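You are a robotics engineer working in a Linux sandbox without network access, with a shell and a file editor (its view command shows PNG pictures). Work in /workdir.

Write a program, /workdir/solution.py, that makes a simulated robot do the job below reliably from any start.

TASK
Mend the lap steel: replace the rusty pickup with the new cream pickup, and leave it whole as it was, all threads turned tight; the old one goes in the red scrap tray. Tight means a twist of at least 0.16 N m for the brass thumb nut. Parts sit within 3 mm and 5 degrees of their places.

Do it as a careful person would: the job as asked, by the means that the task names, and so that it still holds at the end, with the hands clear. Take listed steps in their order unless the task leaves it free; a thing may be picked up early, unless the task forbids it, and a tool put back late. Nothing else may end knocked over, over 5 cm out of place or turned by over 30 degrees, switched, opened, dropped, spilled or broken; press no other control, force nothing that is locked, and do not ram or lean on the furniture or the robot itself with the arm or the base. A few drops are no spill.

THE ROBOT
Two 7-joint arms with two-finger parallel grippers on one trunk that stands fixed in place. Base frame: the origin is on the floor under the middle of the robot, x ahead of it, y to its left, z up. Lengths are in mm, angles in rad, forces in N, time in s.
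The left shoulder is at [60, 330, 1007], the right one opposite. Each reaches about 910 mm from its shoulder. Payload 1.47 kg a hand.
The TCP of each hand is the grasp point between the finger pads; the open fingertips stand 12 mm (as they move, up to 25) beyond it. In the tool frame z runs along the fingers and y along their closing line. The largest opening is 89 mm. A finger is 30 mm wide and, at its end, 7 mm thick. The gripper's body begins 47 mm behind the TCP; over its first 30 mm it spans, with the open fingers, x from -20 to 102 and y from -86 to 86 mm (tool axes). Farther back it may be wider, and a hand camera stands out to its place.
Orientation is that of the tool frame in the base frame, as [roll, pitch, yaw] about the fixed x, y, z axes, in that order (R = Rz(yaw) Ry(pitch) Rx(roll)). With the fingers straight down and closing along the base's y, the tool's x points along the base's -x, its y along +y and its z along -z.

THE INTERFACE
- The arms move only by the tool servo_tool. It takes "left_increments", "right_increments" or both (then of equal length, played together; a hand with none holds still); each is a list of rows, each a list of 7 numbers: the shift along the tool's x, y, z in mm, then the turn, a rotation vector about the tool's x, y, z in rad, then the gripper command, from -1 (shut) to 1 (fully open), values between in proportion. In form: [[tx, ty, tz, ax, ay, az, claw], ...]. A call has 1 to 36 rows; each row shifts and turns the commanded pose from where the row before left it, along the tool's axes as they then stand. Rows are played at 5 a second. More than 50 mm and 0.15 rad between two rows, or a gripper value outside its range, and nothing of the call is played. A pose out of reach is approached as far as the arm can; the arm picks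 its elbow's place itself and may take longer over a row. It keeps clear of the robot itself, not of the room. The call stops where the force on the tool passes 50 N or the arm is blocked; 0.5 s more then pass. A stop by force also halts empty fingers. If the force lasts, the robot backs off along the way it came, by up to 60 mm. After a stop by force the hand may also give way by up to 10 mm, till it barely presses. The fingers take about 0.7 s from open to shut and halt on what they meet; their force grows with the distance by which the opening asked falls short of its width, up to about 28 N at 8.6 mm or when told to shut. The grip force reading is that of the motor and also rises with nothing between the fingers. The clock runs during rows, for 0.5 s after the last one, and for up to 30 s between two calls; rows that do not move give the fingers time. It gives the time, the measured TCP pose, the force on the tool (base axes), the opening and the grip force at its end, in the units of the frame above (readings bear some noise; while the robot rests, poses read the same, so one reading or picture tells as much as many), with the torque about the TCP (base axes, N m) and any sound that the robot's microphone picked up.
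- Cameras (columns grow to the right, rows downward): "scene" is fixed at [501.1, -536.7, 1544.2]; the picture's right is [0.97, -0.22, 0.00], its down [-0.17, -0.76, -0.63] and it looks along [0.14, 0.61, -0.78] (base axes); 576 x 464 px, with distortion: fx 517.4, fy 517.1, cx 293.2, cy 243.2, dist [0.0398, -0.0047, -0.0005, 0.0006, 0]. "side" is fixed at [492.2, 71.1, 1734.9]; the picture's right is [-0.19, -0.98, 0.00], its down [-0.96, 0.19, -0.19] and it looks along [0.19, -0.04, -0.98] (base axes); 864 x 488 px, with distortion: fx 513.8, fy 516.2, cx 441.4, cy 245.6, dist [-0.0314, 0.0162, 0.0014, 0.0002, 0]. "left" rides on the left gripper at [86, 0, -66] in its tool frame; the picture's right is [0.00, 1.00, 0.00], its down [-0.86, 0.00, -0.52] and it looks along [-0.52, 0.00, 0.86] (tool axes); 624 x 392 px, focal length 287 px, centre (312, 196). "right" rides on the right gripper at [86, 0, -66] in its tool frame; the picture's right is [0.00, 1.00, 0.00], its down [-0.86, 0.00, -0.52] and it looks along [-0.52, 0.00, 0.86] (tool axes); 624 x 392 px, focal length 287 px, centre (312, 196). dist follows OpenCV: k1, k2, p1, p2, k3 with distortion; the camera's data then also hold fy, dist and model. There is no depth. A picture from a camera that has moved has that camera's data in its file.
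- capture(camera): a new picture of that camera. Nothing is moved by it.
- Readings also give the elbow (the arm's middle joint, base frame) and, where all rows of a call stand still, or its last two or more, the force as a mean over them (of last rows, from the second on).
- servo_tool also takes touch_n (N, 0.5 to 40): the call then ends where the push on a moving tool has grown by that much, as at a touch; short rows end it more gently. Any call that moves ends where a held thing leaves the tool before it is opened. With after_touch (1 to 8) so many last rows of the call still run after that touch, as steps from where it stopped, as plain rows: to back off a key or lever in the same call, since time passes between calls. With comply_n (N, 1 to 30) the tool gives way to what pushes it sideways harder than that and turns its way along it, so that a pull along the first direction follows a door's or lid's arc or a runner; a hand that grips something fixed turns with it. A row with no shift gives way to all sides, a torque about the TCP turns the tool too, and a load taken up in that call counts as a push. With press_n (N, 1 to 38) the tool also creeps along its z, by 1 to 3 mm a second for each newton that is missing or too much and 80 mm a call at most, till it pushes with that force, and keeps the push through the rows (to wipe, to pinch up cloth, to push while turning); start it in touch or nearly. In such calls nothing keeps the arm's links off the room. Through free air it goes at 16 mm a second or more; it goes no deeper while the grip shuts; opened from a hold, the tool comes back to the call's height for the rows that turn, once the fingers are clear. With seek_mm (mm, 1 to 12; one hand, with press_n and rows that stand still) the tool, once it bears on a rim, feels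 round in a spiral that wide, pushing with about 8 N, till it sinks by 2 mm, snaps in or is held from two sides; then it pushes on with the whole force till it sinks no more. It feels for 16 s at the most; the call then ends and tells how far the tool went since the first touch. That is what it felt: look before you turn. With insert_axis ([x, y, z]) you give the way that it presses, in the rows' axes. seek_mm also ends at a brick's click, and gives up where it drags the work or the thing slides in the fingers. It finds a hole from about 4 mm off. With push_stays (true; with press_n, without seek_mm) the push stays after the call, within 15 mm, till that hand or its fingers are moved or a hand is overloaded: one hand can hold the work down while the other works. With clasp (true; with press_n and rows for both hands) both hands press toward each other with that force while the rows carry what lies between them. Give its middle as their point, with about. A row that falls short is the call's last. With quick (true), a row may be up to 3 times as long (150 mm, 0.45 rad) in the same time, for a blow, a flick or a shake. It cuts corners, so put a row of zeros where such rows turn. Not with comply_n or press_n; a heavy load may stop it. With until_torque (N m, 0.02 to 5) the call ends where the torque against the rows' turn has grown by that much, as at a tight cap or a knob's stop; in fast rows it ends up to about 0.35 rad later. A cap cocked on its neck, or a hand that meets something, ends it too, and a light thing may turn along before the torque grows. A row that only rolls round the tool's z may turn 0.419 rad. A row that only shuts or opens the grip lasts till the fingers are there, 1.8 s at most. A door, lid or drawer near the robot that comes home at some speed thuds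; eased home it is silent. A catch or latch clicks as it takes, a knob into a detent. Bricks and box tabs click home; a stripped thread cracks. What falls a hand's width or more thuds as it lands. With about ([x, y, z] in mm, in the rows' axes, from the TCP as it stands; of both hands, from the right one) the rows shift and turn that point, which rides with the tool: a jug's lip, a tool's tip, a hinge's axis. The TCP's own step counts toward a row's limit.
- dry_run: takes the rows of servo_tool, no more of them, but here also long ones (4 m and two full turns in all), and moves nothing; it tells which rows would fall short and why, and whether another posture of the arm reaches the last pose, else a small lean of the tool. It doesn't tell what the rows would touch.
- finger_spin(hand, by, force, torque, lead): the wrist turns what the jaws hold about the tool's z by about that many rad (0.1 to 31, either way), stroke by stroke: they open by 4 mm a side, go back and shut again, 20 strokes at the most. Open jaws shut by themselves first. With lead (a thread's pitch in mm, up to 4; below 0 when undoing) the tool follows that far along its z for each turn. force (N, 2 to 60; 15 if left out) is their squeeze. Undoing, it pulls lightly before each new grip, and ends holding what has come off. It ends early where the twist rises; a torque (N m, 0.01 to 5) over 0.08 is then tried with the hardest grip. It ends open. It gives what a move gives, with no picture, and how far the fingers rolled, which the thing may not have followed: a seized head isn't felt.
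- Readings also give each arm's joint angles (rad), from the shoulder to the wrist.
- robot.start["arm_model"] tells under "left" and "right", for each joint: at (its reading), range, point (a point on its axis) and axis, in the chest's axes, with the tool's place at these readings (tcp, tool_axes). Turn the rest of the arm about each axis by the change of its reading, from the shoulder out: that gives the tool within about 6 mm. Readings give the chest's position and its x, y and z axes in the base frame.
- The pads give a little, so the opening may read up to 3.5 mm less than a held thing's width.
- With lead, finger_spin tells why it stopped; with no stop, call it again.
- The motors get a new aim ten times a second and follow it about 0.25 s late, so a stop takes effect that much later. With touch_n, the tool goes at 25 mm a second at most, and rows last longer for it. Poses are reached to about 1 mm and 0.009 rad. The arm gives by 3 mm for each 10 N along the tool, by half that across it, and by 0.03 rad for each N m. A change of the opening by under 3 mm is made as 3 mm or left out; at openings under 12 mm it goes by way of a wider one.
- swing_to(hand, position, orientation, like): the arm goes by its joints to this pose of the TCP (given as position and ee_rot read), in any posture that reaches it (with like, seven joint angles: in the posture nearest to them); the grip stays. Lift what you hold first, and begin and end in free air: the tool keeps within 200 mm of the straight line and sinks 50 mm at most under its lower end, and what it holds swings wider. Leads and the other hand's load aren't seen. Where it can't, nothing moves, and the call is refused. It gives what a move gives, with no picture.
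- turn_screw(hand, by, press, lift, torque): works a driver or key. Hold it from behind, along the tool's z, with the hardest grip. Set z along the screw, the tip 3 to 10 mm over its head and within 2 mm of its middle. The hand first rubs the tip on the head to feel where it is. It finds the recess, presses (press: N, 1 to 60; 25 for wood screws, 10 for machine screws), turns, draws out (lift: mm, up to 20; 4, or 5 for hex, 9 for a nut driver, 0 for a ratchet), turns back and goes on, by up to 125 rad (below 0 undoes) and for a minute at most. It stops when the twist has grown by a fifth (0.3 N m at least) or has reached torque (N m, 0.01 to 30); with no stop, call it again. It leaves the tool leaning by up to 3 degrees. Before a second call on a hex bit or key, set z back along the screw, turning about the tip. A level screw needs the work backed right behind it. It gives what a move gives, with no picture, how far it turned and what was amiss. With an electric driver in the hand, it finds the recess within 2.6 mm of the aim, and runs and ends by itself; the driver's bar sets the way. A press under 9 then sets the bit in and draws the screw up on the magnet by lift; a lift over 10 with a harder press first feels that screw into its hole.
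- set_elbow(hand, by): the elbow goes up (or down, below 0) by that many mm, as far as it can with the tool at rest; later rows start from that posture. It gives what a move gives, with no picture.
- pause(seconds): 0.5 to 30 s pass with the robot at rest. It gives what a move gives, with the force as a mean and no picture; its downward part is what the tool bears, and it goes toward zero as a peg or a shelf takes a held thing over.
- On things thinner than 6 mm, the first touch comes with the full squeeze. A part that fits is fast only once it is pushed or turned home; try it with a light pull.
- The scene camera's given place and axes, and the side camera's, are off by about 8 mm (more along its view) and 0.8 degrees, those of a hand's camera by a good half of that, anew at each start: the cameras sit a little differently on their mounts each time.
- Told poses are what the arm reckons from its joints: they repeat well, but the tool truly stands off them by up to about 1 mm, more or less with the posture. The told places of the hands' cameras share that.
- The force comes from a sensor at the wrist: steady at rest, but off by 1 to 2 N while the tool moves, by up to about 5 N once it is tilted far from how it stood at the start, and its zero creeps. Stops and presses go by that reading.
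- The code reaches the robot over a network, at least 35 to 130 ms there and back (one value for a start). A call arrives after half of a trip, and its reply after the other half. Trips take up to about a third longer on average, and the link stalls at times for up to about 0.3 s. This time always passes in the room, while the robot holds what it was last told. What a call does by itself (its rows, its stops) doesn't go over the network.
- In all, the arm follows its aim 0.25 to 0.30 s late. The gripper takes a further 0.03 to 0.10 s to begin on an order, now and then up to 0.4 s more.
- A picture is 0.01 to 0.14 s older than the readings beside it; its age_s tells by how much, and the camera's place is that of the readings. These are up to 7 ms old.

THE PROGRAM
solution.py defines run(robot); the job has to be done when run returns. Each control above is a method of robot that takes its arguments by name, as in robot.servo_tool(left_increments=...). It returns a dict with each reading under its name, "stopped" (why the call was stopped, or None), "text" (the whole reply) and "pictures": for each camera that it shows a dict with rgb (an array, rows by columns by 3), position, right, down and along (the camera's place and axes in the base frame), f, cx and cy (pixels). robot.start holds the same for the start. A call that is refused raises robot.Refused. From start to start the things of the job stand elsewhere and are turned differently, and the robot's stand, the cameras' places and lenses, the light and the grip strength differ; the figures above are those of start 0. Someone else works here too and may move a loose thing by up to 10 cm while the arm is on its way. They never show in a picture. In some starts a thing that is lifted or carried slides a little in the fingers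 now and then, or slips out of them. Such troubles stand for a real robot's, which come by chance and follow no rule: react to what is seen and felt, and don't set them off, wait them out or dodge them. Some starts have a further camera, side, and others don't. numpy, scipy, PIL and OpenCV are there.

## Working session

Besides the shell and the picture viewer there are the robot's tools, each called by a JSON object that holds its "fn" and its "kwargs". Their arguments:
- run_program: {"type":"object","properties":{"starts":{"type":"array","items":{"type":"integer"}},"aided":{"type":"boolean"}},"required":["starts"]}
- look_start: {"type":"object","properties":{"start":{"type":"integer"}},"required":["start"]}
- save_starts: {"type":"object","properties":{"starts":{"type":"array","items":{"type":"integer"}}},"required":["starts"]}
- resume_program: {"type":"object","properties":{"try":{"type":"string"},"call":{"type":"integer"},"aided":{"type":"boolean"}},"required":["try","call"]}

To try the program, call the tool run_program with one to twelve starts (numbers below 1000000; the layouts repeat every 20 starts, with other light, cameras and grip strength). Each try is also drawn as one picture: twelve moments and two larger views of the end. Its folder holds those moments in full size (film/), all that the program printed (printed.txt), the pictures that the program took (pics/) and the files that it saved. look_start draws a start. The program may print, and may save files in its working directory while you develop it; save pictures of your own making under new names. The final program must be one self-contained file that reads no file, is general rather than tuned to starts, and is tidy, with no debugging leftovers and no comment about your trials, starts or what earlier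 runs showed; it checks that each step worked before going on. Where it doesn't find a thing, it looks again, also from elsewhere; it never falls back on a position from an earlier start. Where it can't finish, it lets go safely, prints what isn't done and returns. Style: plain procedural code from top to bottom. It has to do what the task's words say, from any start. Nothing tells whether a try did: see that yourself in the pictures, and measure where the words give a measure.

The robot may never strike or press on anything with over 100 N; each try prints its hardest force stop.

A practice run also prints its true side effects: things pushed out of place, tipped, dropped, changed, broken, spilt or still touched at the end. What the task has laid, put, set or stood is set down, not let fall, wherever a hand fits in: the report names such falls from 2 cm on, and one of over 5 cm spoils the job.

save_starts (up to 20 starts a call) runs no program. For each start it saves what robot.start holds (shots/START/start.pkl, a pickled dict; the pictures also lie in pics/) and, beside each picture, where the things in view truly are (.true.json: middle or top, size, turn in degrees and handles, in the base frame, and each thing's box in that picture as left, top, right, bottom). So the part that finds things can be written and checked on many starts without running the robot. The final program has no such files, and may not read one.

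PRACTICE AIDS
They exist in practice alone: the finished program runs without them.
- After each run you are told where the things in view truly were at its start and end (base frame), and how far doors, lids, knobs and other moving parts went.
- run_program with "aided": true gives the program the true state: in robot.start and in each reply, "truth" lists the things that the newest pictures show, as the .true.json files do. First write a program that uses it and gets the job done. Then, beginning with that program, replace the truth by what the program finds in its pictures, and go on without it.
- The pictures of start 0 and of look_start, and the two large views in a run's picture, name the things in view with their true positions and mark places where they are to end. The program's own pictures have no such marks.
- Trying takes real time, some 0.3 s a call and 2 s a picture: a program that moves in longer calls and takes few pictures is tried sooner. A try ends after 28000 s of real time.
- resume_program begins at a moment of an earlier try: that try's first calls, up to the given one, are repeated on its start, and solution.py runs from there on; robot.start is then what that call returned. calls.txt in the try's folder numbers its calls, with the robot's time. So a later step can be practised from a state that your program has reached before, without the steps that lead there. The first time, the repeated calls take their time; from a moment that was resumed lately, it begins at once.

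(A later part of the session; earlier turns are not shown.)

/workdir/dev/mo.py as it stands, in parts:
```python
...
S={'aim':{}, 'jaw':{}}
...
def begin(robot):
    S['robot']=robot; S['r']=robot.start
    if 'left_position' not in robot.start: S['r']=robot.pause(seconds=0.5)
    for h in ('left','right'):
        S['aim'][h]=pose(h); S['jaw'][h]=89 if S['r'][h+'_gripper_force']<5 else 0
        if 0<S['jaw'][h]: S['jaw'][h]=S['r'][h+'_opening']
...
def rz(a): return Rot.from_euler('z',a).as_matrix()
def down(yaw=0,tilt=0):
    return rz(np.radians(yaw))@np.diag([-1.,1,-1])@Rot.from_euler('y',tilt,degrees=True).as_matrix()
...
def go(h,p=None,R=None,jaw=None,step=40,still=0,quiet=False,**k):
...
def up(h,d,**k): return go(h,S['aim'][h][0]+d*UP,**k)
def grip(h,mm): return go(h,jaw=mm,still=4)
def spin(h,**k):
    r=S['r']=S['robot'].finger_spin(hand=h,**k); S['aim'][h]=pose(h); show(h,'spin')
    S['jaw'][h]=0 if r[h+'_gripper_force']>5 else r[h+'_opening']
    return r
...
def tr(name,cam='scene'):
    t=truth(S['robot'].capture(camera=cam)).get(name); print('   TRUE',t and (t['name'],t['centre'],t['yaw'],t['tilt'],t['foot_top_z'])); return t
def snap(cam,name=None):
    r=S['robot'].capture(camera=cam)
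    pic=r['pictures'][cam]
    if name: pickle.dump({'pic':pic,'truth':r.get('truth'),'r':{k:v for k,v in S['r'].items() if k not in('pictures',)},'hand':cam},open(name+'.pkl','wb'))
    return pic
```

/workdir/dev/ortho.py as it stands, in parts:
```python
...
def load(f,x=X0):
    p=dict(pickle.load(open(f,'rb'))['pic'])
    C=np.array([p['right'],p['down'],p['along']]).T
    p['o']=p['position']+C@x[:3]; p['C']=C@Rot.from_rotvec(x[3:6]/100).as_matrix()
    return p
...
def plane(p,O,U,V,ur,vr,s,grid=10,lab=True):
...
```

```bash
cd /workdir; R=$(ls -d runs/* | tail -1); echo $R; cat $R/printed.txt | sed 's/the force on the tool changed.*{/{/' | cut -c1-420; tail -12 $R/calls.txt
```

```text
runs/009_start18
go [735. 100. 824.] p [734.8, 99.7, 824.4] rot [-3.133, -0.132, -0.005] F [-0.4, 0.3, -1.1] M [-0.03, -0.06, -0.01] op 24.0 27.3  {'t': 262.1}
go [736.   100.06 816.5 ] p [736.0, 100.0, 816.5] rot [-3.133, -0.132, -0.005] F [0.2, 0.3, -0.8] M [-0.03, 0.03, -0.01] op 24.0 28.3 stopped in row 6 (left hand): {'t': 264.8}
      offset (1, 0)
go [733.52  99.94 808.9 ] p [734.7, 99.9, 808.9] rot [-3.134, -0.136, -0.004] F [1.1, 0.6, 1.0] M [-0.11, -0.05, -0.03] op 24.0 28.1 stopped in row 10 (left hand): {'t': 268.6}
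      offset (-1.5, 0)
go [734.94 101.21 809.1 ] p [734.5, 100.6, 809.1] rot [-3.14, -0.134, -0.004] F [-0.1, -0.8, 0.3] M [-0.14, 0.0, 0.0] op 24.0 28.2 stopped in row 10 (left hand): {'t': 272.4}
      offset (0, 1.2)
go [735.    97.98 818.5 ] p [735.5, 97.9, 818.5] rot [-3.141, -0.14, -0.003] F [-0.5, 0.3, 0.8] M [-0.03, -0.03, -0.01] op 24.0 28.0 stopped in row 6 (left hand): {'t': 275.4}
      offset (0, -2)
go [737.43 102.12 818.09] p [738.2, 101.9, 818.1] rot [-3.135, -0.143, -0.004] F [0.2, 0.2, 0.0] M [-0.03, 0.0, 0.0] op 24.0 27.9 stopped in row 7 (left hand): {'t': 278.6}
      offset (2.5, 2)
go [737.66 102.05 818.1 ] p [733.4, 99.4, 808.9] rot [-3.141, -0.129, -0.005] F [0.2, 0.1, 1.2] M [-0.04, -0.07, -0.01] op 24.0 28.3 stopped in row 5 (left hand): it sank and bears again, or is held from two sides; the commanded pose is now the measured one {'t': 287.9, 'the left tool went since the first touch': [-5.7, -1.9, -9.5]}
3.665, -2.967]
the left tool went since the first touch: [-5.7, -1.9, -9.5]
chest position: [-0.0, 0.1, 1006.9]
chest axes: [[1.0, 0.0, 0.0], [0.0, 1.0, 0.0], [0.0, 0.0, 1.0]]
stopped in row 5 (left hand): it sank and bears again, or is held from two sides; the commanded pose is now the measured one
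   TRUE ('new cream pickup', [733.0, 100.0, 784.0], 90.0, 1, [772.0, 795.0])
go [733.4  99.4 808.9] p [733.5, 99.4, 809.0] rot [-3.141, -0.129, -0.005] F [-0.3, 0.2, 0.1] M [-0.03, -0.04, 0.01] op 40.5 0.0  {'t': 290.0}
go [733.43  99.4  848.93] p [733.7, 99.5, 847.0] rot [-3.141, -0.129, -0.005] F [-0.4, 0.4, -0.1] M [-0.05, -0.06, 0.0] op 40.5 0.2  {'t': 291.7}
   TRUE ('new cream pickup', [733.0, 100.0, 783.0], 90.0, 0, [772.0, 794.0])
go [675.  280.5 850. ] p [676.1, 279.6, 849.6] rot [-3.141, -0.129, -0.005] F [0.0, 0.3, 0.1] M [-0.03, 0.02, -0.01] op 52.5 0.0  {'t': 294.5}
go [675.  280.5 779.5] p [674.9, 281.1, 779.8] rot [-3.141, -0.129, -0.005] F [0.0, 0.1, 0.4] M [-0.01, 0.02, 0.0] op 52.5 0.0  {'t': 297.1}
go [674.97 280.68 779.59] p [675.0, 281.1, 779.9] rot [-3.141, -0.129, -0.005] F [0.1, 0.0, 0.6] M [-0.01, 0.09, 0.0] op 36.0 28.0  {'t': 299.0}
go [674.98 280.81 849.68] p [675.1, 280.9, 850.5] rot [-3.141, -0.131, -0.005] F [-0.3, 0.4, -0.5] M [-0.06, -0.04, -0.01] op 36.0 27.5  {'t': 300.2}
go [735. 100. 849.] p [735.5, 101.1, 848.8] rot [-3.141, -0.129, -0.005] F [-0.1, 0.2, -0.8] M [-0.02, -0.01, 0.0] op 36.0 27.8  {'t': 302.7}
   TRUE ('chrome hand rest', [736.0, 101.0, 822.0], -90.0, 0, [809.0, 834.0])
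go [735.02 100.02 829.9 ] p [735.8, 100.2, 829.9] rot [3.14, -0.122, -0.005] F [-0.2, 0.2, -0.5] M [-0.02, -0.03, -0.01] op 36.0 27.8 stopped in row 8 (left hand): {'t': 307.1}
      offset (0, 0)
go [735.98 100.04 829.6 ] p [736.7, 100.1, 829.6] rot [3.138, -0.124, -0.005] F [0.1, -0.1, 0.1] M [0.01, -0.06, 0.0] op 36.0 27.7 stopped in row 7 (left hand): {'t': 310.1}
      offset (1, 0)
go [733.5   99.96 827.8 ] p [733.5, 99.9, 827.8] rot [3.138, -0.122, -0.005] F [-0.5, 0.4, -0.9] M [-0.02, 0.0, 0.0] op 36.0 27.8 stopped in row 7 (left hand): {'t': 313.0}
      offset (-1.5, 0)
go [735.04 101.09 829.71] p [735.8, 100.5, 829.7] rot [3.138, -0.124, -0.005] F [-0.3, 0.3, 0.8] M [-0.02, 0.06, 0.0] op 36.0 28.0 stopped in row 7 (left hand): {'t': 316.8}
      offset (0, 1.2)
go [735.    98.15 829.8 ] p [735.9, 98.1, 829.8] rot [3.138, -0.126, -0.005] F [-0.5, 0.7, 1.0] M [-0.05, -0.01, -0.02] op 36.0 27.5 stopped in row 7 (left hand): {'t': 319.8}
      offset (0, -2)
go [736.83 101.48 829.79] p [737.4, 101.2, 829.8] rot [3.138, -0.124, -0.005] F [0.1, 0.5, 0.4] M [-0.06, 0.03, -0.02] op 36.0 27.6 stopped in row 7 (left hand): {'t': 322.8}
      offset (2, 1.5)
   TRUE ('chrome hand rest', [737.0, 101.0, 803.0], -90.0, 1, [789.0, 817.0])
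go [737.   101.39 829.8 ] p [733.3, 100.3, 821.5] rot [3.134, -0.147, 0.007] F [-0.7, 0.3, 0.6] M [-0.03, -0.12, -0.01] op 35.5 28.1 stopped in row 5 (left hand): it sank and bears again, or is held from two sides; the commanded pose is now the measured one {'t': 329.4, 'the left tool went since the first touch': [-4.2, -0.7, -8.3]}
3.665, -2.967]
the left tool went since the first touch: [-4.2, -0.7, -8.3]
chest position: [-0.0, 0.1, 1006.9]
chest axes: [[1.0, 0.0, 0.0], [0.0, 1.0, 0.0], [0.0, 0.0, 1.0]]
stopped in row 5 (left hand): it sank and bears again, or is held from two sides; the commanded pose is now the measured one
   TRUE ('chrome hand rest', [734.0, 100.0, 795.0], -90.0, 0, [782.0, 807.0])
89 311.0 s servo_tool
90 313.0 s servo_tool
91 314.8 s servo_tool
92 316.8 s servo_tool
93 317.7 s servo_tool
94 319.8 s servo_tool
95 320.8 s servo_tool
96 322.8 s servo_tool
97 322.9 s capture
98 329.4 s servo_tool
99 329.5 s capture
100 329.7 s capture
```

```bash
cd /workdir; cat > dev/e9.py <<'E'
def run(robot):
    begin(robot); h='left'
    grip(h,52); up(h,50); t=tr('chrome hand rest')
    G=np.array([734,100,0.]); N=G+[-64,0,0]
    P1=np.array([624.3,209.9,0])
    go(h,P1+[0,0,860],down(180),jaw=42); snap(h,'c0'); go(h,P1+[0,0,791.3],step=20); grip(h,0); up(h,70); go(h,N+[0,0,858]); snap(h,'c1'); tr('brass thumb nut')
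    for d in [(2.5,0),(0,-1.5),(-1,0),(0,0)]:
        go(h,N+[*d,848],quiet=True); go(h,N+[*d,836],step=1.5,touch_n=4); print('      offset',d)
    tr('brass thumb nut')
    r=spin(h,by=2.5,lead=1.0,force=25,torque=0.24); tr('brass thumb nut'); snap(h,'c2')
    for i in range(4):
        r=spin(h,by=31,lead=1.0,force=25,torque=0.24); tr('brass thumb nut'); print(r['text'][-400:])
        if r['stopped']: break
    grip(h,0)
    for i in range(6):
        p,R=S['aim'][h]; s=S['r']['left_joint angles'][6]
        go(h,R=R@rz(0.02),still=3)
        if abs(S['r']['left_moment'][2])>0.2: break
    tr('brass thumb nut')
    grip(h,45); up(h,50); snap(h,'c3')
E
cat dev/mo.py dev/e9.py > solution.py
```

```text
(no output)
```

{"fn": "resume_program", "kwargs": {"try": "009_start18", "call": 98, "aided": true}}

```text
start 18: the program ran to its end; ended at 528 s after 36 calls; force stops 0; side effects: none; picture: runs/010_start18/film.png
truly, at the start (base frame, mm): new cream pickup middle [586.0, -62.0, 751.0], turned 150.0 degrees; chrome hand rest middle [735.0, 100.0, 794.0], turned -90.0 degrees; brass thumb nut middle [671.0, 100.0, 803.0], turned -90.0 degrees; rusty pickup middle [735.0, 100.0, 783.0], turned -90.0 degrees; scrap top [595.0, -300.0, 744.0], turned -90.0 degrees; red scrap tray middle [595.0, -300.0, 755.0], turned -90.0 degrees
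truly, at the end (base frame, mm): new cream pickup middle [734.0, 100.0, 783.0], turned 90.0 degrees; chrome hand rest middle [734.0, 101.0, 794.0], turned -90.0 degrees; brass thumb nut middle [669.0, 100.0, 803.0], turned -111.0 degrees; rusty pickup middle [580.0, 0.0, 751.0], turned -90.0 degrees; scrap top [595.0, -300.0, 744.0], turned -90.0 degrees; lap steel guitar middle [734.0, -181.0, 768.0], turned -90.0 degrees; leaflet middle [958.0, -14.0, 873.0], turned -84.0 degrees; red scrap tray middle [595.0, -300.0, 755.0], turned -90.0 degrees
, 0.1]
right_mean force: [0.11, 0.59, 0.31]
right_moment: [-0.06, 0.03, 0.01]
right_opening: 88.8
right_gripper_force: 0.1
right_joint angles: [1.375, -0.574, -0.778, 2.061, -0.394, 1.518, -2.438]
right_elbow: [71.0, -463.2, 1273.0]
chest position: [-0.0, 0.1, 1006.9]
chest axes: [[1.0, 0.0, 0.0], [0.0, 1.0, 0.0], [0.0, 0.0, 1.0]]
fingers rolled: 16.581
strokes: 6
spin p [668.1, 100.4, 840.3] rot [3.129, 0.001, 2.904] F [-0.4, 0.4, -0.1] M [-0.06, -0.06, -0.01] op 35.5 0.1  {'t': 485.3, 'fingers rolled': 15.708, 'strokes': 6}
   TRUE ('brass thumb nut', [670.0, 100.0, 803.0], 73.0, 0, [784.0, 822.0])
, -3.14]
right_ft_force: [0.2, 0.8, 0.1]
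right_mean force: [0.16, 0.81, 0.15]
right_moment: [-0.11, 0.03, 0.02]
right_opening: 88.8
right_gripper_force: 0.1
right_joint angles: [1.374, -0.574, -0.777, 2.061, -0.394, 1.518, -2.438]
right_elbow: [71.1, -461.9, 1273.1]
chest position: [-0.0, 0.1, 1006.9]
chest axes: [[1.0, 0.0, 0.0], [0.0, 1.0, 0.0], [0.0, 0.0, 1.0]]
fingers rolled: 15.708
strokes: 6
spin p [670.0, 99.4, 839.8] rot [-3.124, 0.012, -0.494] F [-0.5, 0.2, 0.3] M [-0.03, -0.07, 0.0] op 35.5 0.2 the twist at the wrist rose to the torque asked for {'t': 519.1, 'fingers rolled': 3.176, 'strokes': 4}
   TRUE ('brass thumb nut', [669.0, 100.0, 803.0], -110.0, 0, [784.0, 821.0])
.04, 0.47, 0.23]
right_moment: [-0.08, -0.02, 0.02]
right_opening: 88.8
right_gripper_force: 0.0
right_joint angles: [1.374, -0.574, -0.777, 2.061, -0.393, 1.518, -2.438]
right_elbow: [71.1, -461.9, 1273.1]
chest position: [-0.0, 0.1, 1006.9]
chest axes: [[1.0, 0.0, 0.0], [0.0, 1.0, 0.0], [0.0, 0.0, 1.0]]
fingers rolled: 3.176
strokes: 4
stopped: the twist at the wrist rose to the torque asked for
go [670.   99.4 839.8] p [670.0, 99.5, 839.8] rot [-3.124, 0.012, -0.494] F [-0.8, 0.2, 0.5] M [0.07, -0.09, 0.0] op 23.5 27.5  {'t': 521.1}
go [670.    99.43 839.8 ] p [670.0, 99.5, 839.8] rot [-3.124, 0.012, -0.508] F [-0.9, 0.3, 0.5] M [0.06, -0.05, 0.16] op 23.5 27.6  {'t': 522.6}
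go [670.    99.45 839.8 ] p [670.0, 99.4, 839.8] rot [-3.124, 0.012, -0.524] F [-0.7, 0.5, 0.6] M [-0.04, -0.02, 0.23] op 23.5 27.8  {'t': 524.1}
   TRUE ('brass thumb nut', [669.0, 100.0, 803.0], -111.0, 0, [784.0, 821.0])
go [670.    99.44 839.8 ] p [670.0, 99.4, 839.8] rot [-3.124, 0.012, -0.534] F [-0.2, 0.5, 0.0] M [-0.08, -0.02, 0.0] op 44.8 0.0  {'t': 526.2}
go [670.    99.42 889.8 ] p [669.4, 99.4, 889.2] rot [-3.124, 0.012, -0.534] F [-0.3, 0.4, -0.2] M [-0.08, -0.04, 0.0] op 44.8 0.1  {'t': 527.3}
```

```bash
cd /workdir; R=$(ls -d runs/* | tail -1); echo $R; cat $R/printed.txt | sed 's/the force on the tool changed.*{/{/' | cut -c1-420 | grep -v '^chest\|^right_'; tail -3 $R/calls.txt
```

```text
runs/010_start18
go [733.3 100.4 821.5] p [733.4, 100.4, 821.5] rot [3.135, -0.147, 0.007] F [-0.4, 0.0, -0.1] M [0.0, -0.06, 0.0] op 52.0 0.2  {'t': 331.3}
go [733.33 100.4  871.5 ] p [733.4, 100.6, 871.3] rot [3.135, -0.147, 0.007] F [0.1, 0.6, 0.3] M [-0.07, 0.02, -0.01] op 52.0 0.1  {'t': 332.4}
   TRUE ('chrome hand rest', [734.0, 100.0, 794.0], -90.0, 0, [782.0, 807.0])
go [624.3 209.9 860. ] p [623.8, 209.1, 859.7] rot [3.137, 0.0, 0.005] F [-0.2, 0.1, 0.6] M [-0.01, -0.01, 0.0] op 42.0 0.1  {'t': 334.0}
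go [624.3 209.9 791.3] p [624.1, 209.3, 791.5] rot [3.138, 0.003, 0.007] F [-0.1, 0.5, 0.4] M [-0.07, -0.02, -0.01] op 42.0 0.1  {'t': 335.6}
go [624.24 209.72 791.36] p [623.8, 209.3, 791.2] rot [3.138, 0.003, -0.002] F [0.1, 0.6, 0.3] M [-0.09, 0.01, 0.0] op 24.0 27.8  {'t': 337.7}
go [624.11 209.59 861.31] p [624.4, 209.6, 861.3] rot [3.138, 0.003, -0.002] F [-0.1, 0.7, -0.1] M [-0.1, -0.01, -0.01] op 24.0 28.1  {'t': 339.0}
go [670. 100. 858.] p [670.4, 100.3, 858.4] rot [-3.14, 0.002, 0.0] F [0.0, 0.4, -0.5] M [-0.06, -0.01, 0.0] op 24.0 28.5  {'t': 341.1}
   TRUE ('brass thumb nut', [671.0, 101.0, 826.0], -91.0, 0, [808.0, 845.0])
go [672.55 100.1  842.61] p [672.9, 100.5, 842.6] rot [-3.14, 0.0, 0.0] F [-0.2, 0.1, 0.0] M [-0.02, -0.09, 0.0] op 24.0 27.4 stopped in row 9 (left hand): {'t': 344.8}
      offset (2.5, 0)
go [669.99  98.56 841.41] p [669.9, 99.6, 841.4] rot [-3.14, 0.002, 0.0] F [-0.7, 0.5, 0.1] M [0.0, -0.03, 0.01] op 24.0 28.1 stopped in row 6 (left hand): {'t': 347.5}
      offset (0, -1.5)
go [668.4  100.   841.31] p [668.3, 99.7, 841.3] rot [-3.14, 0.002, 0.0] F [-0.3, 0.0, 0.0] M [-0.03, -0.05, 0.0] op 24.0 28.6 stopped in row 3 (left hand): {'t': 350.6}
      offset (-1, 0)
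go [670.18 100.11 841.56] p [669.0, 99.9, 841.6] rot [-3.14, 0.002, 0.0] F [-0.6, 0.2, 0.6] M [-0.06, -0.03, -0.02] op 24.0 27.8 stopped in row 6 (left hand): {'t': 353.4}
      offset (0, 0)
   TRUE ('brass thumb nut', [669.0, 100.0, 809.0], -92.0, 0, [790.0, 827.0])
spin p [670.5, 99.7, 845.6] rot [-3.141, -0.002, -2.498] F [0.1, 0.1, 0.3] M [-0.01, 0.01, -0.01] op 35.5 0.1  {'t': 362.6, 'fingers rolled': 2.496, 'strokes': 2}
   TRUE ('brass thumb nut', [669.0, 100.0, 808.0], 125.0, 0, [790.0, 827.0])
spin p [668.9, 99.8, 842.8] rot [3.124, 0.002, 2.911] F [-0.3, 0.0, 0.1] M [0.01, -0.04, 0.0] op 35.5 0.1  {'t': 423.5, 'fingers rolled': 16.581, 'strokes': 6}
   TRUE ('brass thumb nut', [670.0, 100.0, 806.0], -105.0, 0, [787.0, 824.0])
, -3.14]
fingers rolled: 16.581
strokes: 6
spin p [668.1, 100.4, 840.3] rot [3.129, 0.001, 2.904] F [-0.4, 0.4, -0.1] M [-0.06, -0.06, -0.01] op 35.5 0.1  {'t': 485.3, 'fingers rolled': 15.708, 'strokes': 6}
   TRUE ('brass thumb nut', [670.0, 100.0, 803.0], 73.0, 0, [784.0, 822.0])
, -3.14]
fingers rolled: 15.708
strokes: 6
spin p [670.0, 99.4, 839.8] rot [-3.124, 0.012, -0.494] F [-0.5, 0.2, 0.3] M [-0.03, -0.07, 0.0] op 35.5 0.2 the twist at the wrist rose to the torque asked for {'t': 519.1, 'fingers rolled': 3.176, 'strokes': 4}
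   TRUE ('brass thumb nut', [669.0, 100.0, 803.0], -110.0, 0, [784.0, 821.0])
.04, 0.47, 0.23]
fingers rolled: 3.176
strokes: 4
stopped: the twist at the wrist rose to the torque asked for
go [670.   99.4 839.8] p [670.0, 99.5, 839.8] rot [-3.124, 0.012, -0.494] F [-0.8, 0.2, 0.5] M [0.07, -0.09, 0.0] op 23.5 27.5  {'t': 521.1}
go [670.    99.43 839.8 ] p [670.0, 99.5, 839.8] rot [-3.124, 0.012, -0.508] F [-0.9, 0.3, 0.5] M [0.06, -0.05, 0.16] op 23.5 27.6  {'t': 522.6}
go [670.    99.45 839.8 ] p [670.0, 99.4, 839.8] rot [-3.124, 0.012, -0.524] F [-0.7, 0.5, 0.6] M [-0.04, -0.02, 0.23] op 23.5 27.8  {'t': 524.1}
   TRUE ('brass thumb nut', [669.0, 100.0, 803.0], -111.0, 0, [784.0, 821.0])
go [670.    99.44 839.8 ] p [670.0, 99.4, 839.8] rot [-3.124, 0.012, -0.534] F [-0.2, 0.5, 0.0] M [-0.08, -0.02, 0.0] op 44.8 0.0  {'t': 526.2}
go [670.    99.42 889.8 ] p [669.4, 99.4, 889.2] rot [-3.124, 0.012, -0.534] F [-0.3, 0.4, -0.2] M [-0.08, -0.04, 0.0] op 44.8 0.1  {'t': 527.3}
132 526.2 s servo_tool
133 527.3 s servo_tool
134 527.5 s capture
```

{"fn": "save_starts", "kwargs": {"starts": [20,21,22,23,24,25,26,27,28,29,30,31,32,33,34,35,36,37,38,39]}}

```text
shots/20: start.pkl, pics/000_scene.true.json, pics/000_right.true.json, pics/000_left.true.json, pics/000_side.true.json
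shots/21: start.pkl, pics/000_scene.true.json, pics/000_right.true.json, pics/000_left.true.json, pics/000_side.true.json
shots/22: start.pkl, pics/000_scene.true.json, pics/000_right.true.json, pics/000_left.true.json, pics/000_side.true.json
shots/23: start.pkl, pics/000_scene.true.json, pics/000_right.true.json, pics/000_left.true.json, pics/000_side.true.json
shots/24: start.pkl, pics/000_scene.true.json, pics/000_right.true.json, pics/000_left.true.json, pics/000_side.true.json
shots/25: start.pkl, pics/000_scene.true.json, pics/000_right.true.json, pics/000_left.true.json, pics/000_side.true.json
shots/26: start.pkl, pics/000_scene.true.json, pics/000_right.true.json, pics/000_left.true.json, pics/000_side.true.json
shots/27: start.pkl, pics/000_scene.true.json, pics/000_right.true.json, pics/000_left.true.json, pics/000_side.true.json
shots/28: start.pkl, pics/000_scene.true.json, pics/000_right.true.json, pics/000_left.true.json, pics/000_side.true.json
shots/29: start.pkl, pics/000_scene.true.json, pics/000_right.true.json, pics/000_left.true.json, pics/000_side.true.json
shots/30: start.pkl, pics/000_scene.true.json, pics/000_right.true.json, pics/000_left.true.json, pics/000_side.true.json
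shots/31: start.pkl, pics/000_scene.true.json, pics/000_right.true.json, pics/000_left.true.json, pics/000_side.true.json
shots/32: start.pkl, pics/000_scene.true.json, pics/000_right.true.json, pics/000_left.true.json, pics/000_side.true.json
shots/33: start.pkl, pics/000_scene.true.json, pics/000_right.true.json, pics/000_left.true.json, pics/000_side.true.json
shots/34: start.pkl, pics/000_scene.true.json, pics/000_right.true.json, pics/000_left.true.json, pics/000_side.true.json
shots/35: start.pkl, pics/000_scene.true.json, pics/000_right.true.json, pics/000_left.true.json, pics/000_side.true.json
shots/36: start.pkl, pics/000_scene.true.json, pics/000_right.true.json, pics/000_left.true.json, pics/000_side.true.json
shots/37: start.pkl, pics/000_scene.true.json, pics/000_right.true.json, pics/000_left.true.json, pics/000_side.true.json
shots/38: start.pkl, pics/000_scene.true.json, pics/000_right.true.json, pics/000_left.true.json, pics/000_side.true.json
shots/39: start.pkl, pics/000_scene.true.json, pics/000_right.true.json, pics/000_left.true.json, pics/000_side.true.json
```

{"fn": "save_starts", "kwargs": {"starts": [40,41,42,43,44,45,46,47,48,49,50,51,52,53,54,55,56,57,58,59]}}

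```text
shots/40: start.pkl, pics/000_scene.true.json, pics/000_right.true.json, pics/000_left.true.json, pics/000_side.true.json
shots/41: start.pkl, pics/000_scene.true.json, pics/000_right.true.json, pics/000_left.true.json, pics/000_side.true.json
shots/42: start.pkl, pics/000_scene.true.json, pics/000_right.true.json, pics/000_left.true.json, pics/000_side.true.json
shots/43: start.pkl, pics/000_scene.true.json, pics/000_right.true.json, pics/000_left.true.json, pics/000_side.true.json
shots/44: start.pkl, pics/000_scene.true.json, pics/000_right.true.json, pics/000_left.true.json, pics/000_side.true.json
shots/45: start.pkl, pics/000_scene.true.json, pics/000_right.true.json, pics/000_left.true.json, pics/000_side.true.json
shots/46: start.pkl, pics/000_scene.true.json, pics/000_right.true.json, pics/000_left.true.json, pics/000_side.true.json
shots/47: start.pkl, pics/000_scene.true.json, pics/000_right.true.json, pics/000_left.true.json, pics/000_side.true.json
shots/48: start.pkl, pics/000_scene.true.json, pics/000_right.true.json, pics/000_left.true.json, pics/000_side.true.json
shots/49: start.pkl, pics/000_scene.true.json, pics/000_right.true.json, pics/000_left.true.json, pics/000_side.true.json
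shots/50: start.pkl, pics/000_scene.true.json, pics/000_right.true.json, pics/000_left.true.json, pics/000_side.true.json
shots/51: start.pkl, pics/000_scene.true.json, pics/000_right.true.json, pics/000_left.true.json, pics/000_side.true.json
shots/52: start.pkl, pics/000_scene.true.json, pics/000_right.true.json, pics/000_left.true.json, pics/000_side.true.json
shots/53: start.pkl, pics/000_scene.true.json, pics/000_right.true.json, pics/000_left.true.json, pics/000_side.true.json
shots/54: start.pkl, pics/000_scene.true.json, pics/000_right.true.json, pics/000_left.true.json, pics/000_side.true.json
shots/55: start.pkl, pics/000_scene.true.json, pics/000_right.true.json, pics/000_left.true.json, pics/000_side.true.json
shots/56: start.pkl, pics/000_scene.true.json, pics/000_right.true.json, pics/000_left.true.json, pics/000_side.true.json
shots/57: start.pkl, pics/000_scene.true.json, pics/000_right.true.json, pics/000_left.true.json, pics/000_side.true.json
shots/58: start.pkl, pics/000_scene.true.json, pics/000_right.true.json, pics/000_left.true.json, pics/000_side.true.json
shots/59: start.pkl, pics/000_scene.true.json, pics/000_right.true.json, pics/000_left.true.json, pics/000_side.true.json
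```

```bash
cd /workdir; python3 -c "
import pickle,numpy as np,cv2
ims=[]
for i in range(60):
    s=pickle.load(open(f'shots/{i}/start.pkl','rb'))
    print(i,'side' in s['pictures'],s['pictures']['left']['f'],s['pictures']['right']['f'],s['left_joint angles'][6],s['right_joint angles'][6],s['left_ee_rot'],s['right_ee_rot'],s['left_position'],end=' | ' if i%2==0 else '\n')
    im=s['pictures']['left']['rgb'][130:,:]
    im=cv2.resize(im,None,fx=.5,fy=.5,interpolation=cv2.INTER_AREA)
    cv2.putText(im,str(i),(5,25),0,0.7,(255,255,0),2)
    ims.append(im)
cv2.imwrite(f'v/m1.png',np.vstack([np.hstack(ims[r*6:r*6+6]) for r in range(10)])[:,:,::-1])
" | cut -c1-230
```

```text
0 True 287.3 287.3 -2.766 -2.615 [-3.141, 0.0, 3.141] [-3.14, 0.0, 3.142] [388.1, 252.1, 1068.5] | 1 True 287.3 287.3 -2.686 -2.435 [-3.142, 0.0, 3.142] [-3.14, 0.002, 3.14] [426.9, 179.3, 1063.0]
2 True 287.3 287.3 -2.531 -2.63 [3.138, 0.002, 3.141] [-3.141, 0.0, 3.14] [392.8, 246.0, 1071.9] | 3 True 287.3 287.3 -2.346 -2.459 [3.141, 0.002, -3.141] [-3.141, 0.0, 3.14] [389.9, 248.9, 1095.7]
4 True 287.3 287.3 2.737 -2.499 [-3.141, 0.0, -3.142] [-3.141, 0.0, -3.141] [418.7, 331.5, 1028.0] | 5 True 287.3 287.3 -2.335 -2.613 [3.141, 0.002, 3.141] [-3.142, 0.002, 3.142] [381.7, 261.4, 1099.3]
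6 True 287.3 287.3 -2.721 -2.438 [-3.141, 0.0, -3.142] [3.141, 0.0, 3.142] [411.0, 213.5, 1054.1] | 7 True 287.3 287.3 -2.602 -2.616 [3.141, -0.002, 3.14] [-3.141, 0.0, 3.139] [446.1, 256.2, 1009.4]
8 True 287.3 287.3 -2.735 -2.543 [3.141, 0.0, 3.14] [-3.142, 0.0, 3.14] [407.9, 218.5, 1099.7] | 9 True 287.3 287.3 -2.541 -2.433 [-3.14, 0.0, -3.138] [-3.142, 0.0, -3.141] [448.8, 243.7, 992.7]
10 True 287.3 287.3 -2.367 -2.616 [-3.141, 0.002, -3.141] [-3.142, 0.0, -3.142] [409.0, 217.7, 1056.0] | 11 True 287.3 287.3 -2.688 -2.433 [3.139, -0.004, 3.141] [-3.141, 0.002, 3.14] [423.9, 184.2, 1037.7]
12 True 287.3 287.3 2.274 -2.435 [-3.14, 0.0, -3.142] [-3.142, 0.0, -3.141] [328.9, 627.2, 1071.6] | 13 True 287.3 287.3 2.779 -2.421 [-3.141, 0.0, 3.142] [-3.141, 0.0, -3.142] [432.2, 369.3, 1002.0]
14 True 287.3 287.3 -2.761 -2.597 [-3.14, 0.0, 3.142] [3.142, 0.0, -3.141] [391.4, 247.0, 1067.1] | 15 True 287.3 287.3 -2.735 -2.628 [3.141, 0.0, 3.142] [-3.141, 0.0, -3.142] [403.9, 226.1, 1061.4]
16 True 287.3 287.3 -2.716 -2.471 [-3.141, 0.0, 3.141] [-3.141, 0.0, 3.14] [413.4, 208.6, 1047.1] | 17 True 287.3 287.3 2.81 -2.464 [-3.142, 0.0, 3.141] [3.141, 0.0, 3.137] [449.0, 345.4, 1033.1]
18 True 287.3 287.3 -2.667 -2.435 [3.141, 0.0, 3.14] [-3.14, 0.0, -3.14] [433.6, 161.6, 1054.3] | 19 True 287.3 287.3 -2.508 -2.447 [3.142, -0.002, 3.14] [-3.141, 0.0, 3.14] [392.8, 244.7, 1044.1]
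20 True 287.3 287.3 -2.616 -2.567 [3.141, 0.002, -3.141] [-3.141, 0.0, -3.142] [537.1, 322.8, 1000.1] | 21 True 287.3 287.3 -2.588 -2.724 [-3.14, 0.0, 3.14] [-3.14, 0.0, 3.14] [443.1, 132.4, 1060.1]
22 True 287.3 287.3 -2.733 -2.468 [-3.141, 0.0, 3.14] [3.141, 0.0, 3.14] [407.0, 220.2, 1077.2] | 23 True 287.3 287.3 -2.381 -2.621 [-3.141, 0.0, -3.14] [-3.141, 0.0, 3.14] [416.0, 203.5, 1082.8]
24 True 287.3 287.3 2.597 -2.557 [3.142, 0.002, 3.141] [3.141, 0.0, -3.142] [489.4, 450.5, 1021.7] | 25 True 287.3 287.3 -2.876 -2.597 [-3.142, 0.0, 3.141] [-3.141, 0.0, 3.14] [455.3, 263.6, 995.2]
26 True 287.3 287.3 -2.738 -2.454 [3.142, -0.001, 3.14] [-3.14, -0.002, -3.14] [400.8, 230.9, 1035.7] | 27 True 287.3 287.3 -2.34 -2.625 [-3.14, 0.002, 3.141] [-3.141, -0.002, 3.14] [388.2, 250.9, 1080.6]
28 True 287.3 287.3 -2.539 -2.424 [3.141, 0.002, 3.141] [3.14, -0.002, 3.14] [475.9, 243.2, 1015.5] | 29 True 287.3 287.3 2.349 -2.466 [-3.14, 0.002, -3.138] [3.141, 0.0, 3.141] [321.1, 633.1, 1101.4]
30 True 287.3 287.3 -2.768 -2.609 [-3.14, 0.0, 3.142] [-3.141, 0.0, 3.14] [389.2, 250.3, 1079.7] | 31 True 287.3 287.3 -2.702 -2.41 [-3.141, 0.0, 3.14] [-3.142, 0.0, 3.138] [418.8, 196.4, 1048.9]
32 True 287.3 287.3 2.375 -2.625 [-3.14, -0.004, 3.138] [-3.141, 0.0, 3.142] [329.0, 626.7, 1064.0] | 33 True 287.3 287.3 2.627 -2.677 [3.141, 0.0, 3.138] [3.14, 0.002, 3.142] [470.6, 404.1, 1049.8]
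34 True 287.3 287.3 -2.571 -2.48 [-3.141, 0.0, 3.142] [-3.141, -0.002, -3.14] [448.9, 257.6, 1006.1] | 35 True 287.3 287.3 -2.587 -2.417 [-3.142, 0.0, 3.141] [-3.142, 0.0, 3.14] [391.0, 247.7, 1101.5]
36 True 287.3 287.3 -2.904 -2.599 [3.14, -0.002, 3.142] [-3.141, 0.0, 3.141] [419.2, 293.4, 1023.0] | 37 True 287.3 287.3 -2.632 -2.457 [-3.141, 0.0, -3.14] [-3.141, 0.0, 3.14] [356.9, 295.0, 1101.0]
38 True 287.3 287.3 -2.683 -2.417 [3.141, 0.0, 3.14] [-3.141, 0.002, 3.141] [427.4, 176.9, 1059.2] | 39 True 287.3 287.3 -2.712 -2.468 [3.142, 0.0, -3.142] [-3.141, 0.0, -3.141] [415.0, 204.2, 1067.5]
40 True 287.3 287.3 -2.719 -2.625 [-3.142, 0.0, -3.142] [3.142, 0.0, -3.141] [413.8, 206.9, 1091.3] | 41 True 287.3 287.3 2.47 -2.484 [-3.142, 0.002, -3.14] [3.141, 0.0, 3.14] [371.5, 581.9, 1080.2]
42 True 287.3 287.3 -2.377 -2.623 [-3.142, 0.002, 3.14] [-3.141, 0.0, 3.142] [414.0, 206.6, 1073.3] | 43 True 287.3 287.3 -2.534 -2.48 [3.141, 0.0, 3.14] [3.14, 0.0, 3.14] [484.5, 224.8, 995.9]
44 True 287.3 287.3 2.78 -2.508 [-3.137, 0.0, -3.14] [-3.139, -0.002, 3.14] [436.2, 349.9, 1028.2] | 45 True 287.3 287.3 -2.356 -2.463 [3.14, 0.002, 3.142] [-3.14, 0.0, -3.14] [399.1, 234.1, 1039.0]
46 True 287.3 287.3 -2.585 -2.627 [3.141, 0.002, 3.14] [3.141, 0.0, 3.141] [395.4, 239.6, 1101.1] | 47 True 287.3 287.3 -2.532 -2.475 [-3.141, 0.002, 3.142] [3.14, 0.0, 3.14] [483.2, 227.7, 998.8]
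48 True 287.3 287.3 -2.679 -2.436 [-3.141, 0.0, -3.141] [3.14, 0.002, 3.14] [430.1, 171.8, 1012.4] | 49 True 287.3 287.3 -2.936 -2.463 [-3.141, 0.0, 3.14] [-3.141, 0.0, -3.142] [434.9, 294.8, 1019.4]
50 True 287.3 287.3 -2.639 -2.428 [3.141, 0.0, -3.142] [-3.141, 0.002, -3.142] [460.9, 212.6, 1041.2] | 51 True 287.3 287.3 -2.667 -2.421 [-3.141, 0.0, 3.14] [3.141, 0.002, 3.14] [434.1, 160.4, 1072.1]
52 True 287.3 287.3 -2.347 -2.625 [3.142, 0.002, 3.141] [3.141, 0.0, -3.141] [394.2, 242.6, 1069.5] | 53 True 287.3 287.3 -2.876 -2.515 [-3.141, -0.001, 3.14] [3.141, 0.002, 3.14] [449.8, 287.1, 1034.1]
54 True 287.3 287.3 -2.885 -2.649 [3.141, 0.0, 3.14] [3.141, 0.0, 3.142] [468.7, 256.2, 993.8] | 55 True 287.3 287.3 -2.417 -2.407 [-3.142, 0.0, -3.142] [-3.142, 0.0, 3.14] [355.2, 165.4, 1090.9]
56 True 287.3 287.3 -2.855 -2.429 [3.141, 0.0, 3.14] [3.14, 0.002, -3.141] [497.9, 337.3, 1006.6] | 57 True 287.3 287.3 -2.625 -2.459 [3.142, 0.0, -3.141] [3.14, -0.001, 3.138] [352.2, 300.2, 1101.2]
58 True 287.3 287.3 -2.676 -2.368 [3.142, 0.0, 3.14] [-3.142, 0.0, 3.14] [430.3, 169.9, 1028.8] | 59 True 287.3 287.3 -2.641 -2.62 [-3.142, 0.0, -3.138] [3.142, 0.0, -3.142] [457.1, 253.1, 1036.2]
```

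View /workdir/v/m1.png

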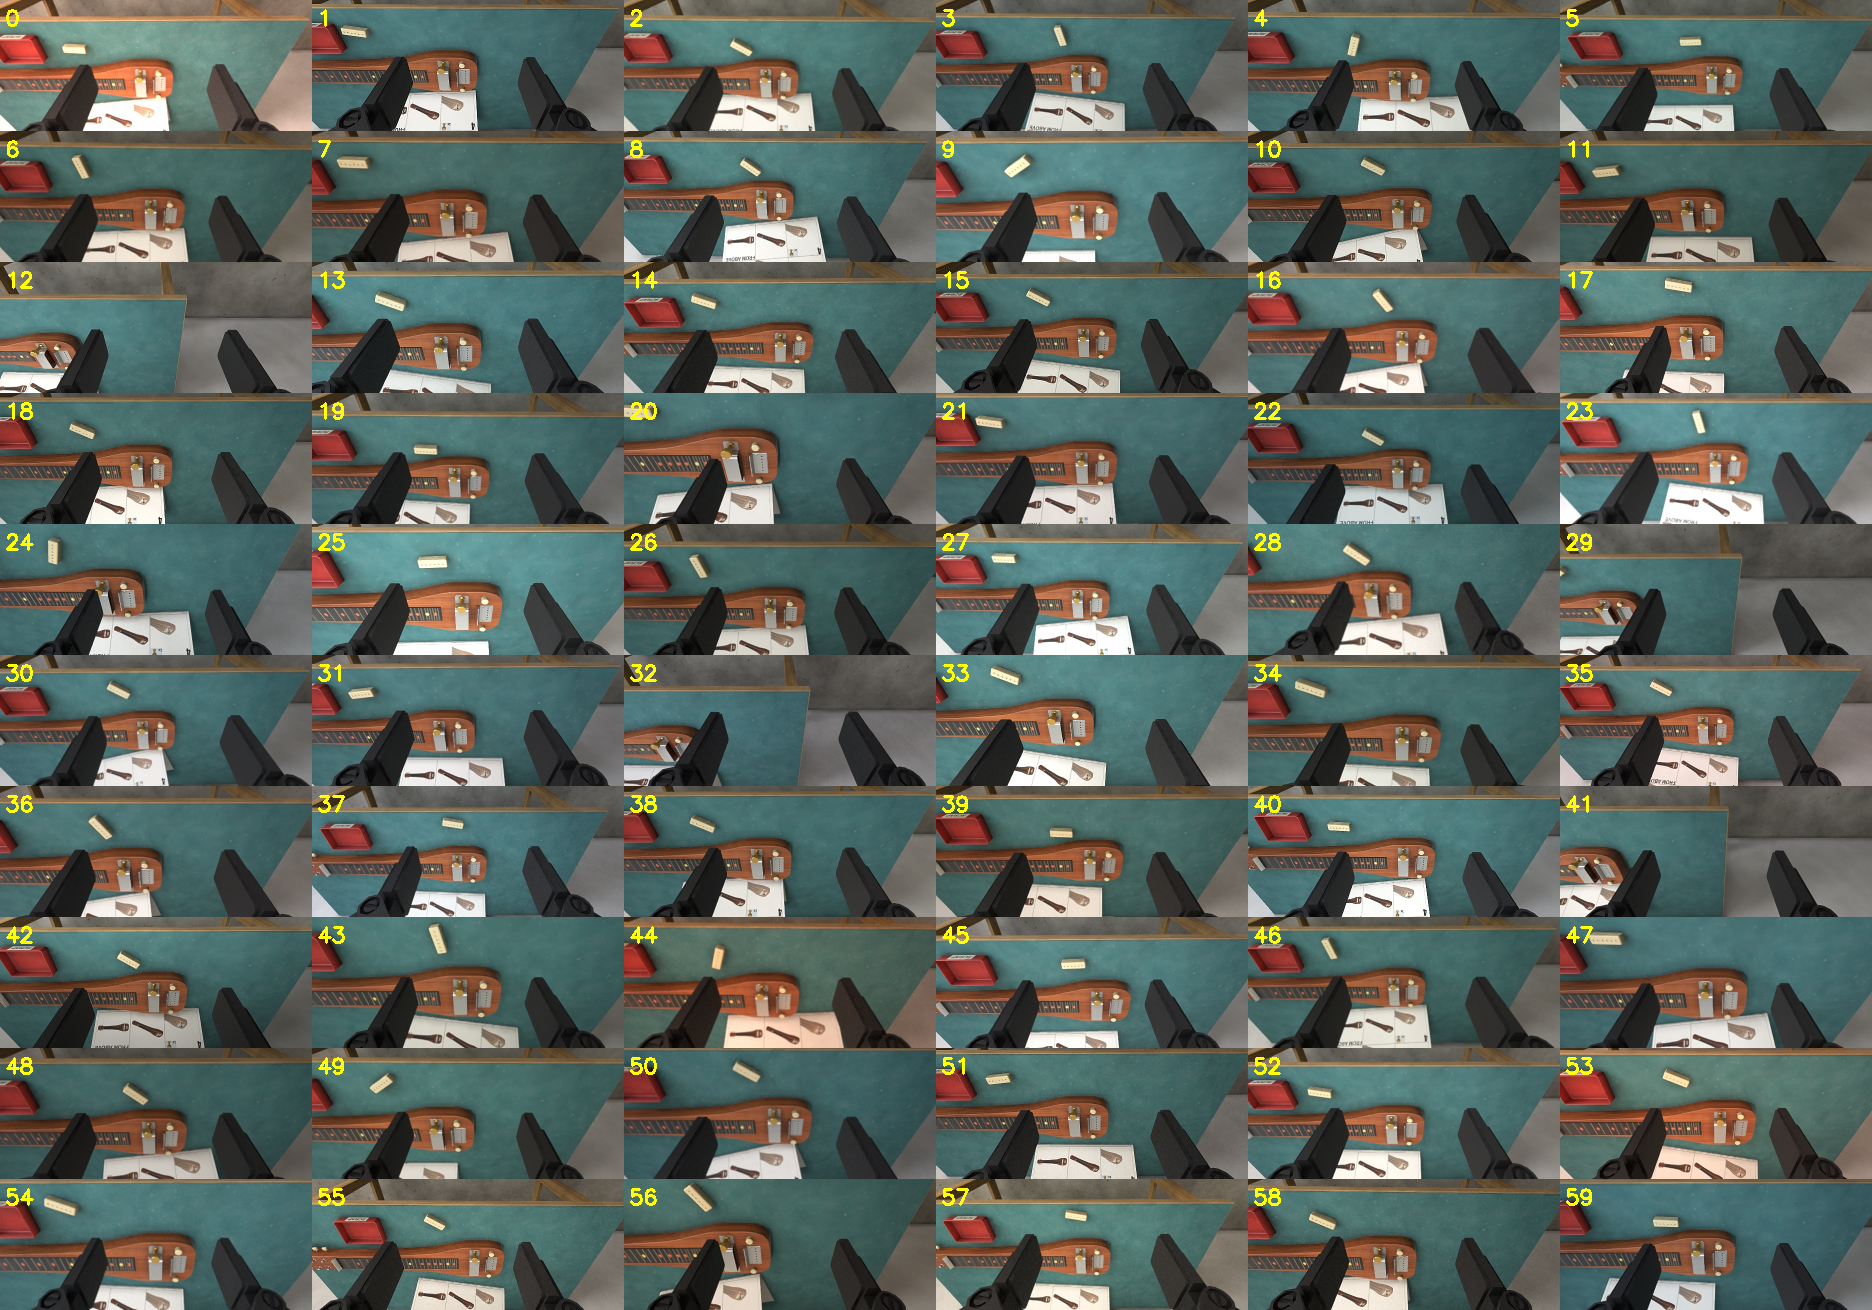

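```bash
cd /workdir; cat > dev/col.py <<'E'
import pickle,json,glob,numpy as np,cv2
from PIL import Image, ImageDraw
def teal(rgb):
    a=rgb.reshape(-1,3).astype(float)+4
    m=(np.log(a[:,0]/a[:,1])<-0.12)&(a[:,1]>45)
    return np.median(a[m],axis=0)
D={k:[] for k in ('teal','new cream pickup','red scrap tray','chrome hand rest','brass thumb nut','wood')}
for i in range(60):
    s=pickle.load(open(f'shots/{i}/start.pkl','rb'))
    for c,p in s['pictures'].items():
        if c=='scene': continue
        t=teal(p['rgb']); D['teal'].append((t,t))
        for th in json.load(open(f'shots/{i}/pics/000_{c}.true.json'))['things']:
            if th['name'] in D:
                l,u,r,b=th['box']; x,y=(l+r)//2,(u+b)//2
                if th['name']=='brass thumb nut' and c!='side': y=int(u+(b-u)*0.62)
                if th['name']=='chrome hand rest' and c!='side': y=int(u+(b-u)*0.75)
                if 3<x<p['rgb'].shape[1]-3 and y<p['rgb'].shape[0]-3:
                    v=np.median(p['rgb'][y-1:y+2,x-1:x+2].reshape(-1,3),axis=0)+4.
                    if v.max()>70: D[th['name']].append((v,t))
                if th['name']=='chrome hand rest':
                    P=np.array(th['centre'])+[-48,-60,-12]-p['position']; q=np.array([P@p['right'],P@p['down']])/(P@p['along'])*p['f']+[p['cx'],p['cy']]
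                    x,y=q.astype(int)
                    if 3<x<p['rgb'].shape[1]-3 and y<p['rgb'].shape[0]-3:
                        v=np.median(p['rgb'][y-1:y+2,x-1:x+2].reshape(-1,3),axis=0)+4.
                        if v.max()>70: D['wood'].append((v,t))
np.set_printoptions(precision=2,suppress=True)
for k,v in D.items():
    a=np.log(np.array([x[0] for x in v]));t=np.log(np.array([x[1] for x in v]))
    P=[1,5,25,50,75,95,99]
    print(k,len(a)); print('   rg',np.percentile(a[:,0]-a[:,1],P),' rel',np.percentile(a[:,0]-a[:,1]-t[:,0]+t[:,1],P)); print('   gb',np.percentile(a[:,1]-a[:,2],P),' rel',np.percentile(a[:,1]-a[:,2]-t[:,1]+t[:,2],P)); print('   G ',np.percentile(np.exp(a[:,1]),P),' rel',np.percentile(a[:,1]-t[:,1],P))
E
python3 dev/col.py
python3 -c "
import sys;sys.path.insert(0,'dev')
from ortho import *
import pickle
s=pickle.load(open('shots/0/start.pkl','rb'));p=dict(s['pictures']['side'])
p['o']=p['position'];p['C']=np.array([p['right'],p['down'],p['along']]).T
a=plane(p,[735,200,782],[0,1,0],[1,0,0],(-720,180),(-260,130),2,20)
b=plane(load('runs/006_start0/m31.pkl'),[595,-200,770],[0,1,0],[1,0,0],(-10,100),(-70,70),5,10)
c=plane(load('runs/006_start0/m27.pkl'),[735,200,783.5],[0,1,0],[1,0,0],(-500,0),(-70,70),2.4,20)
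o=np.zeros((1480,1800,3),np.uint8);o[:780]=a;o[780:,:550]=b;o[780:780+c.shape[0],560:560+c.shape[1]]=c
cv2.imwrite('v/m1.png',o)
"
```

```text
Traceback (most recent call last):
  File "/workdir/dev/col.py", line 15, in <module>
    l,u,r,b=th['box']; x,y=(l+r)//2,(u+b)//2
            ~~^^^^^^^
KeyError: 'box'
```

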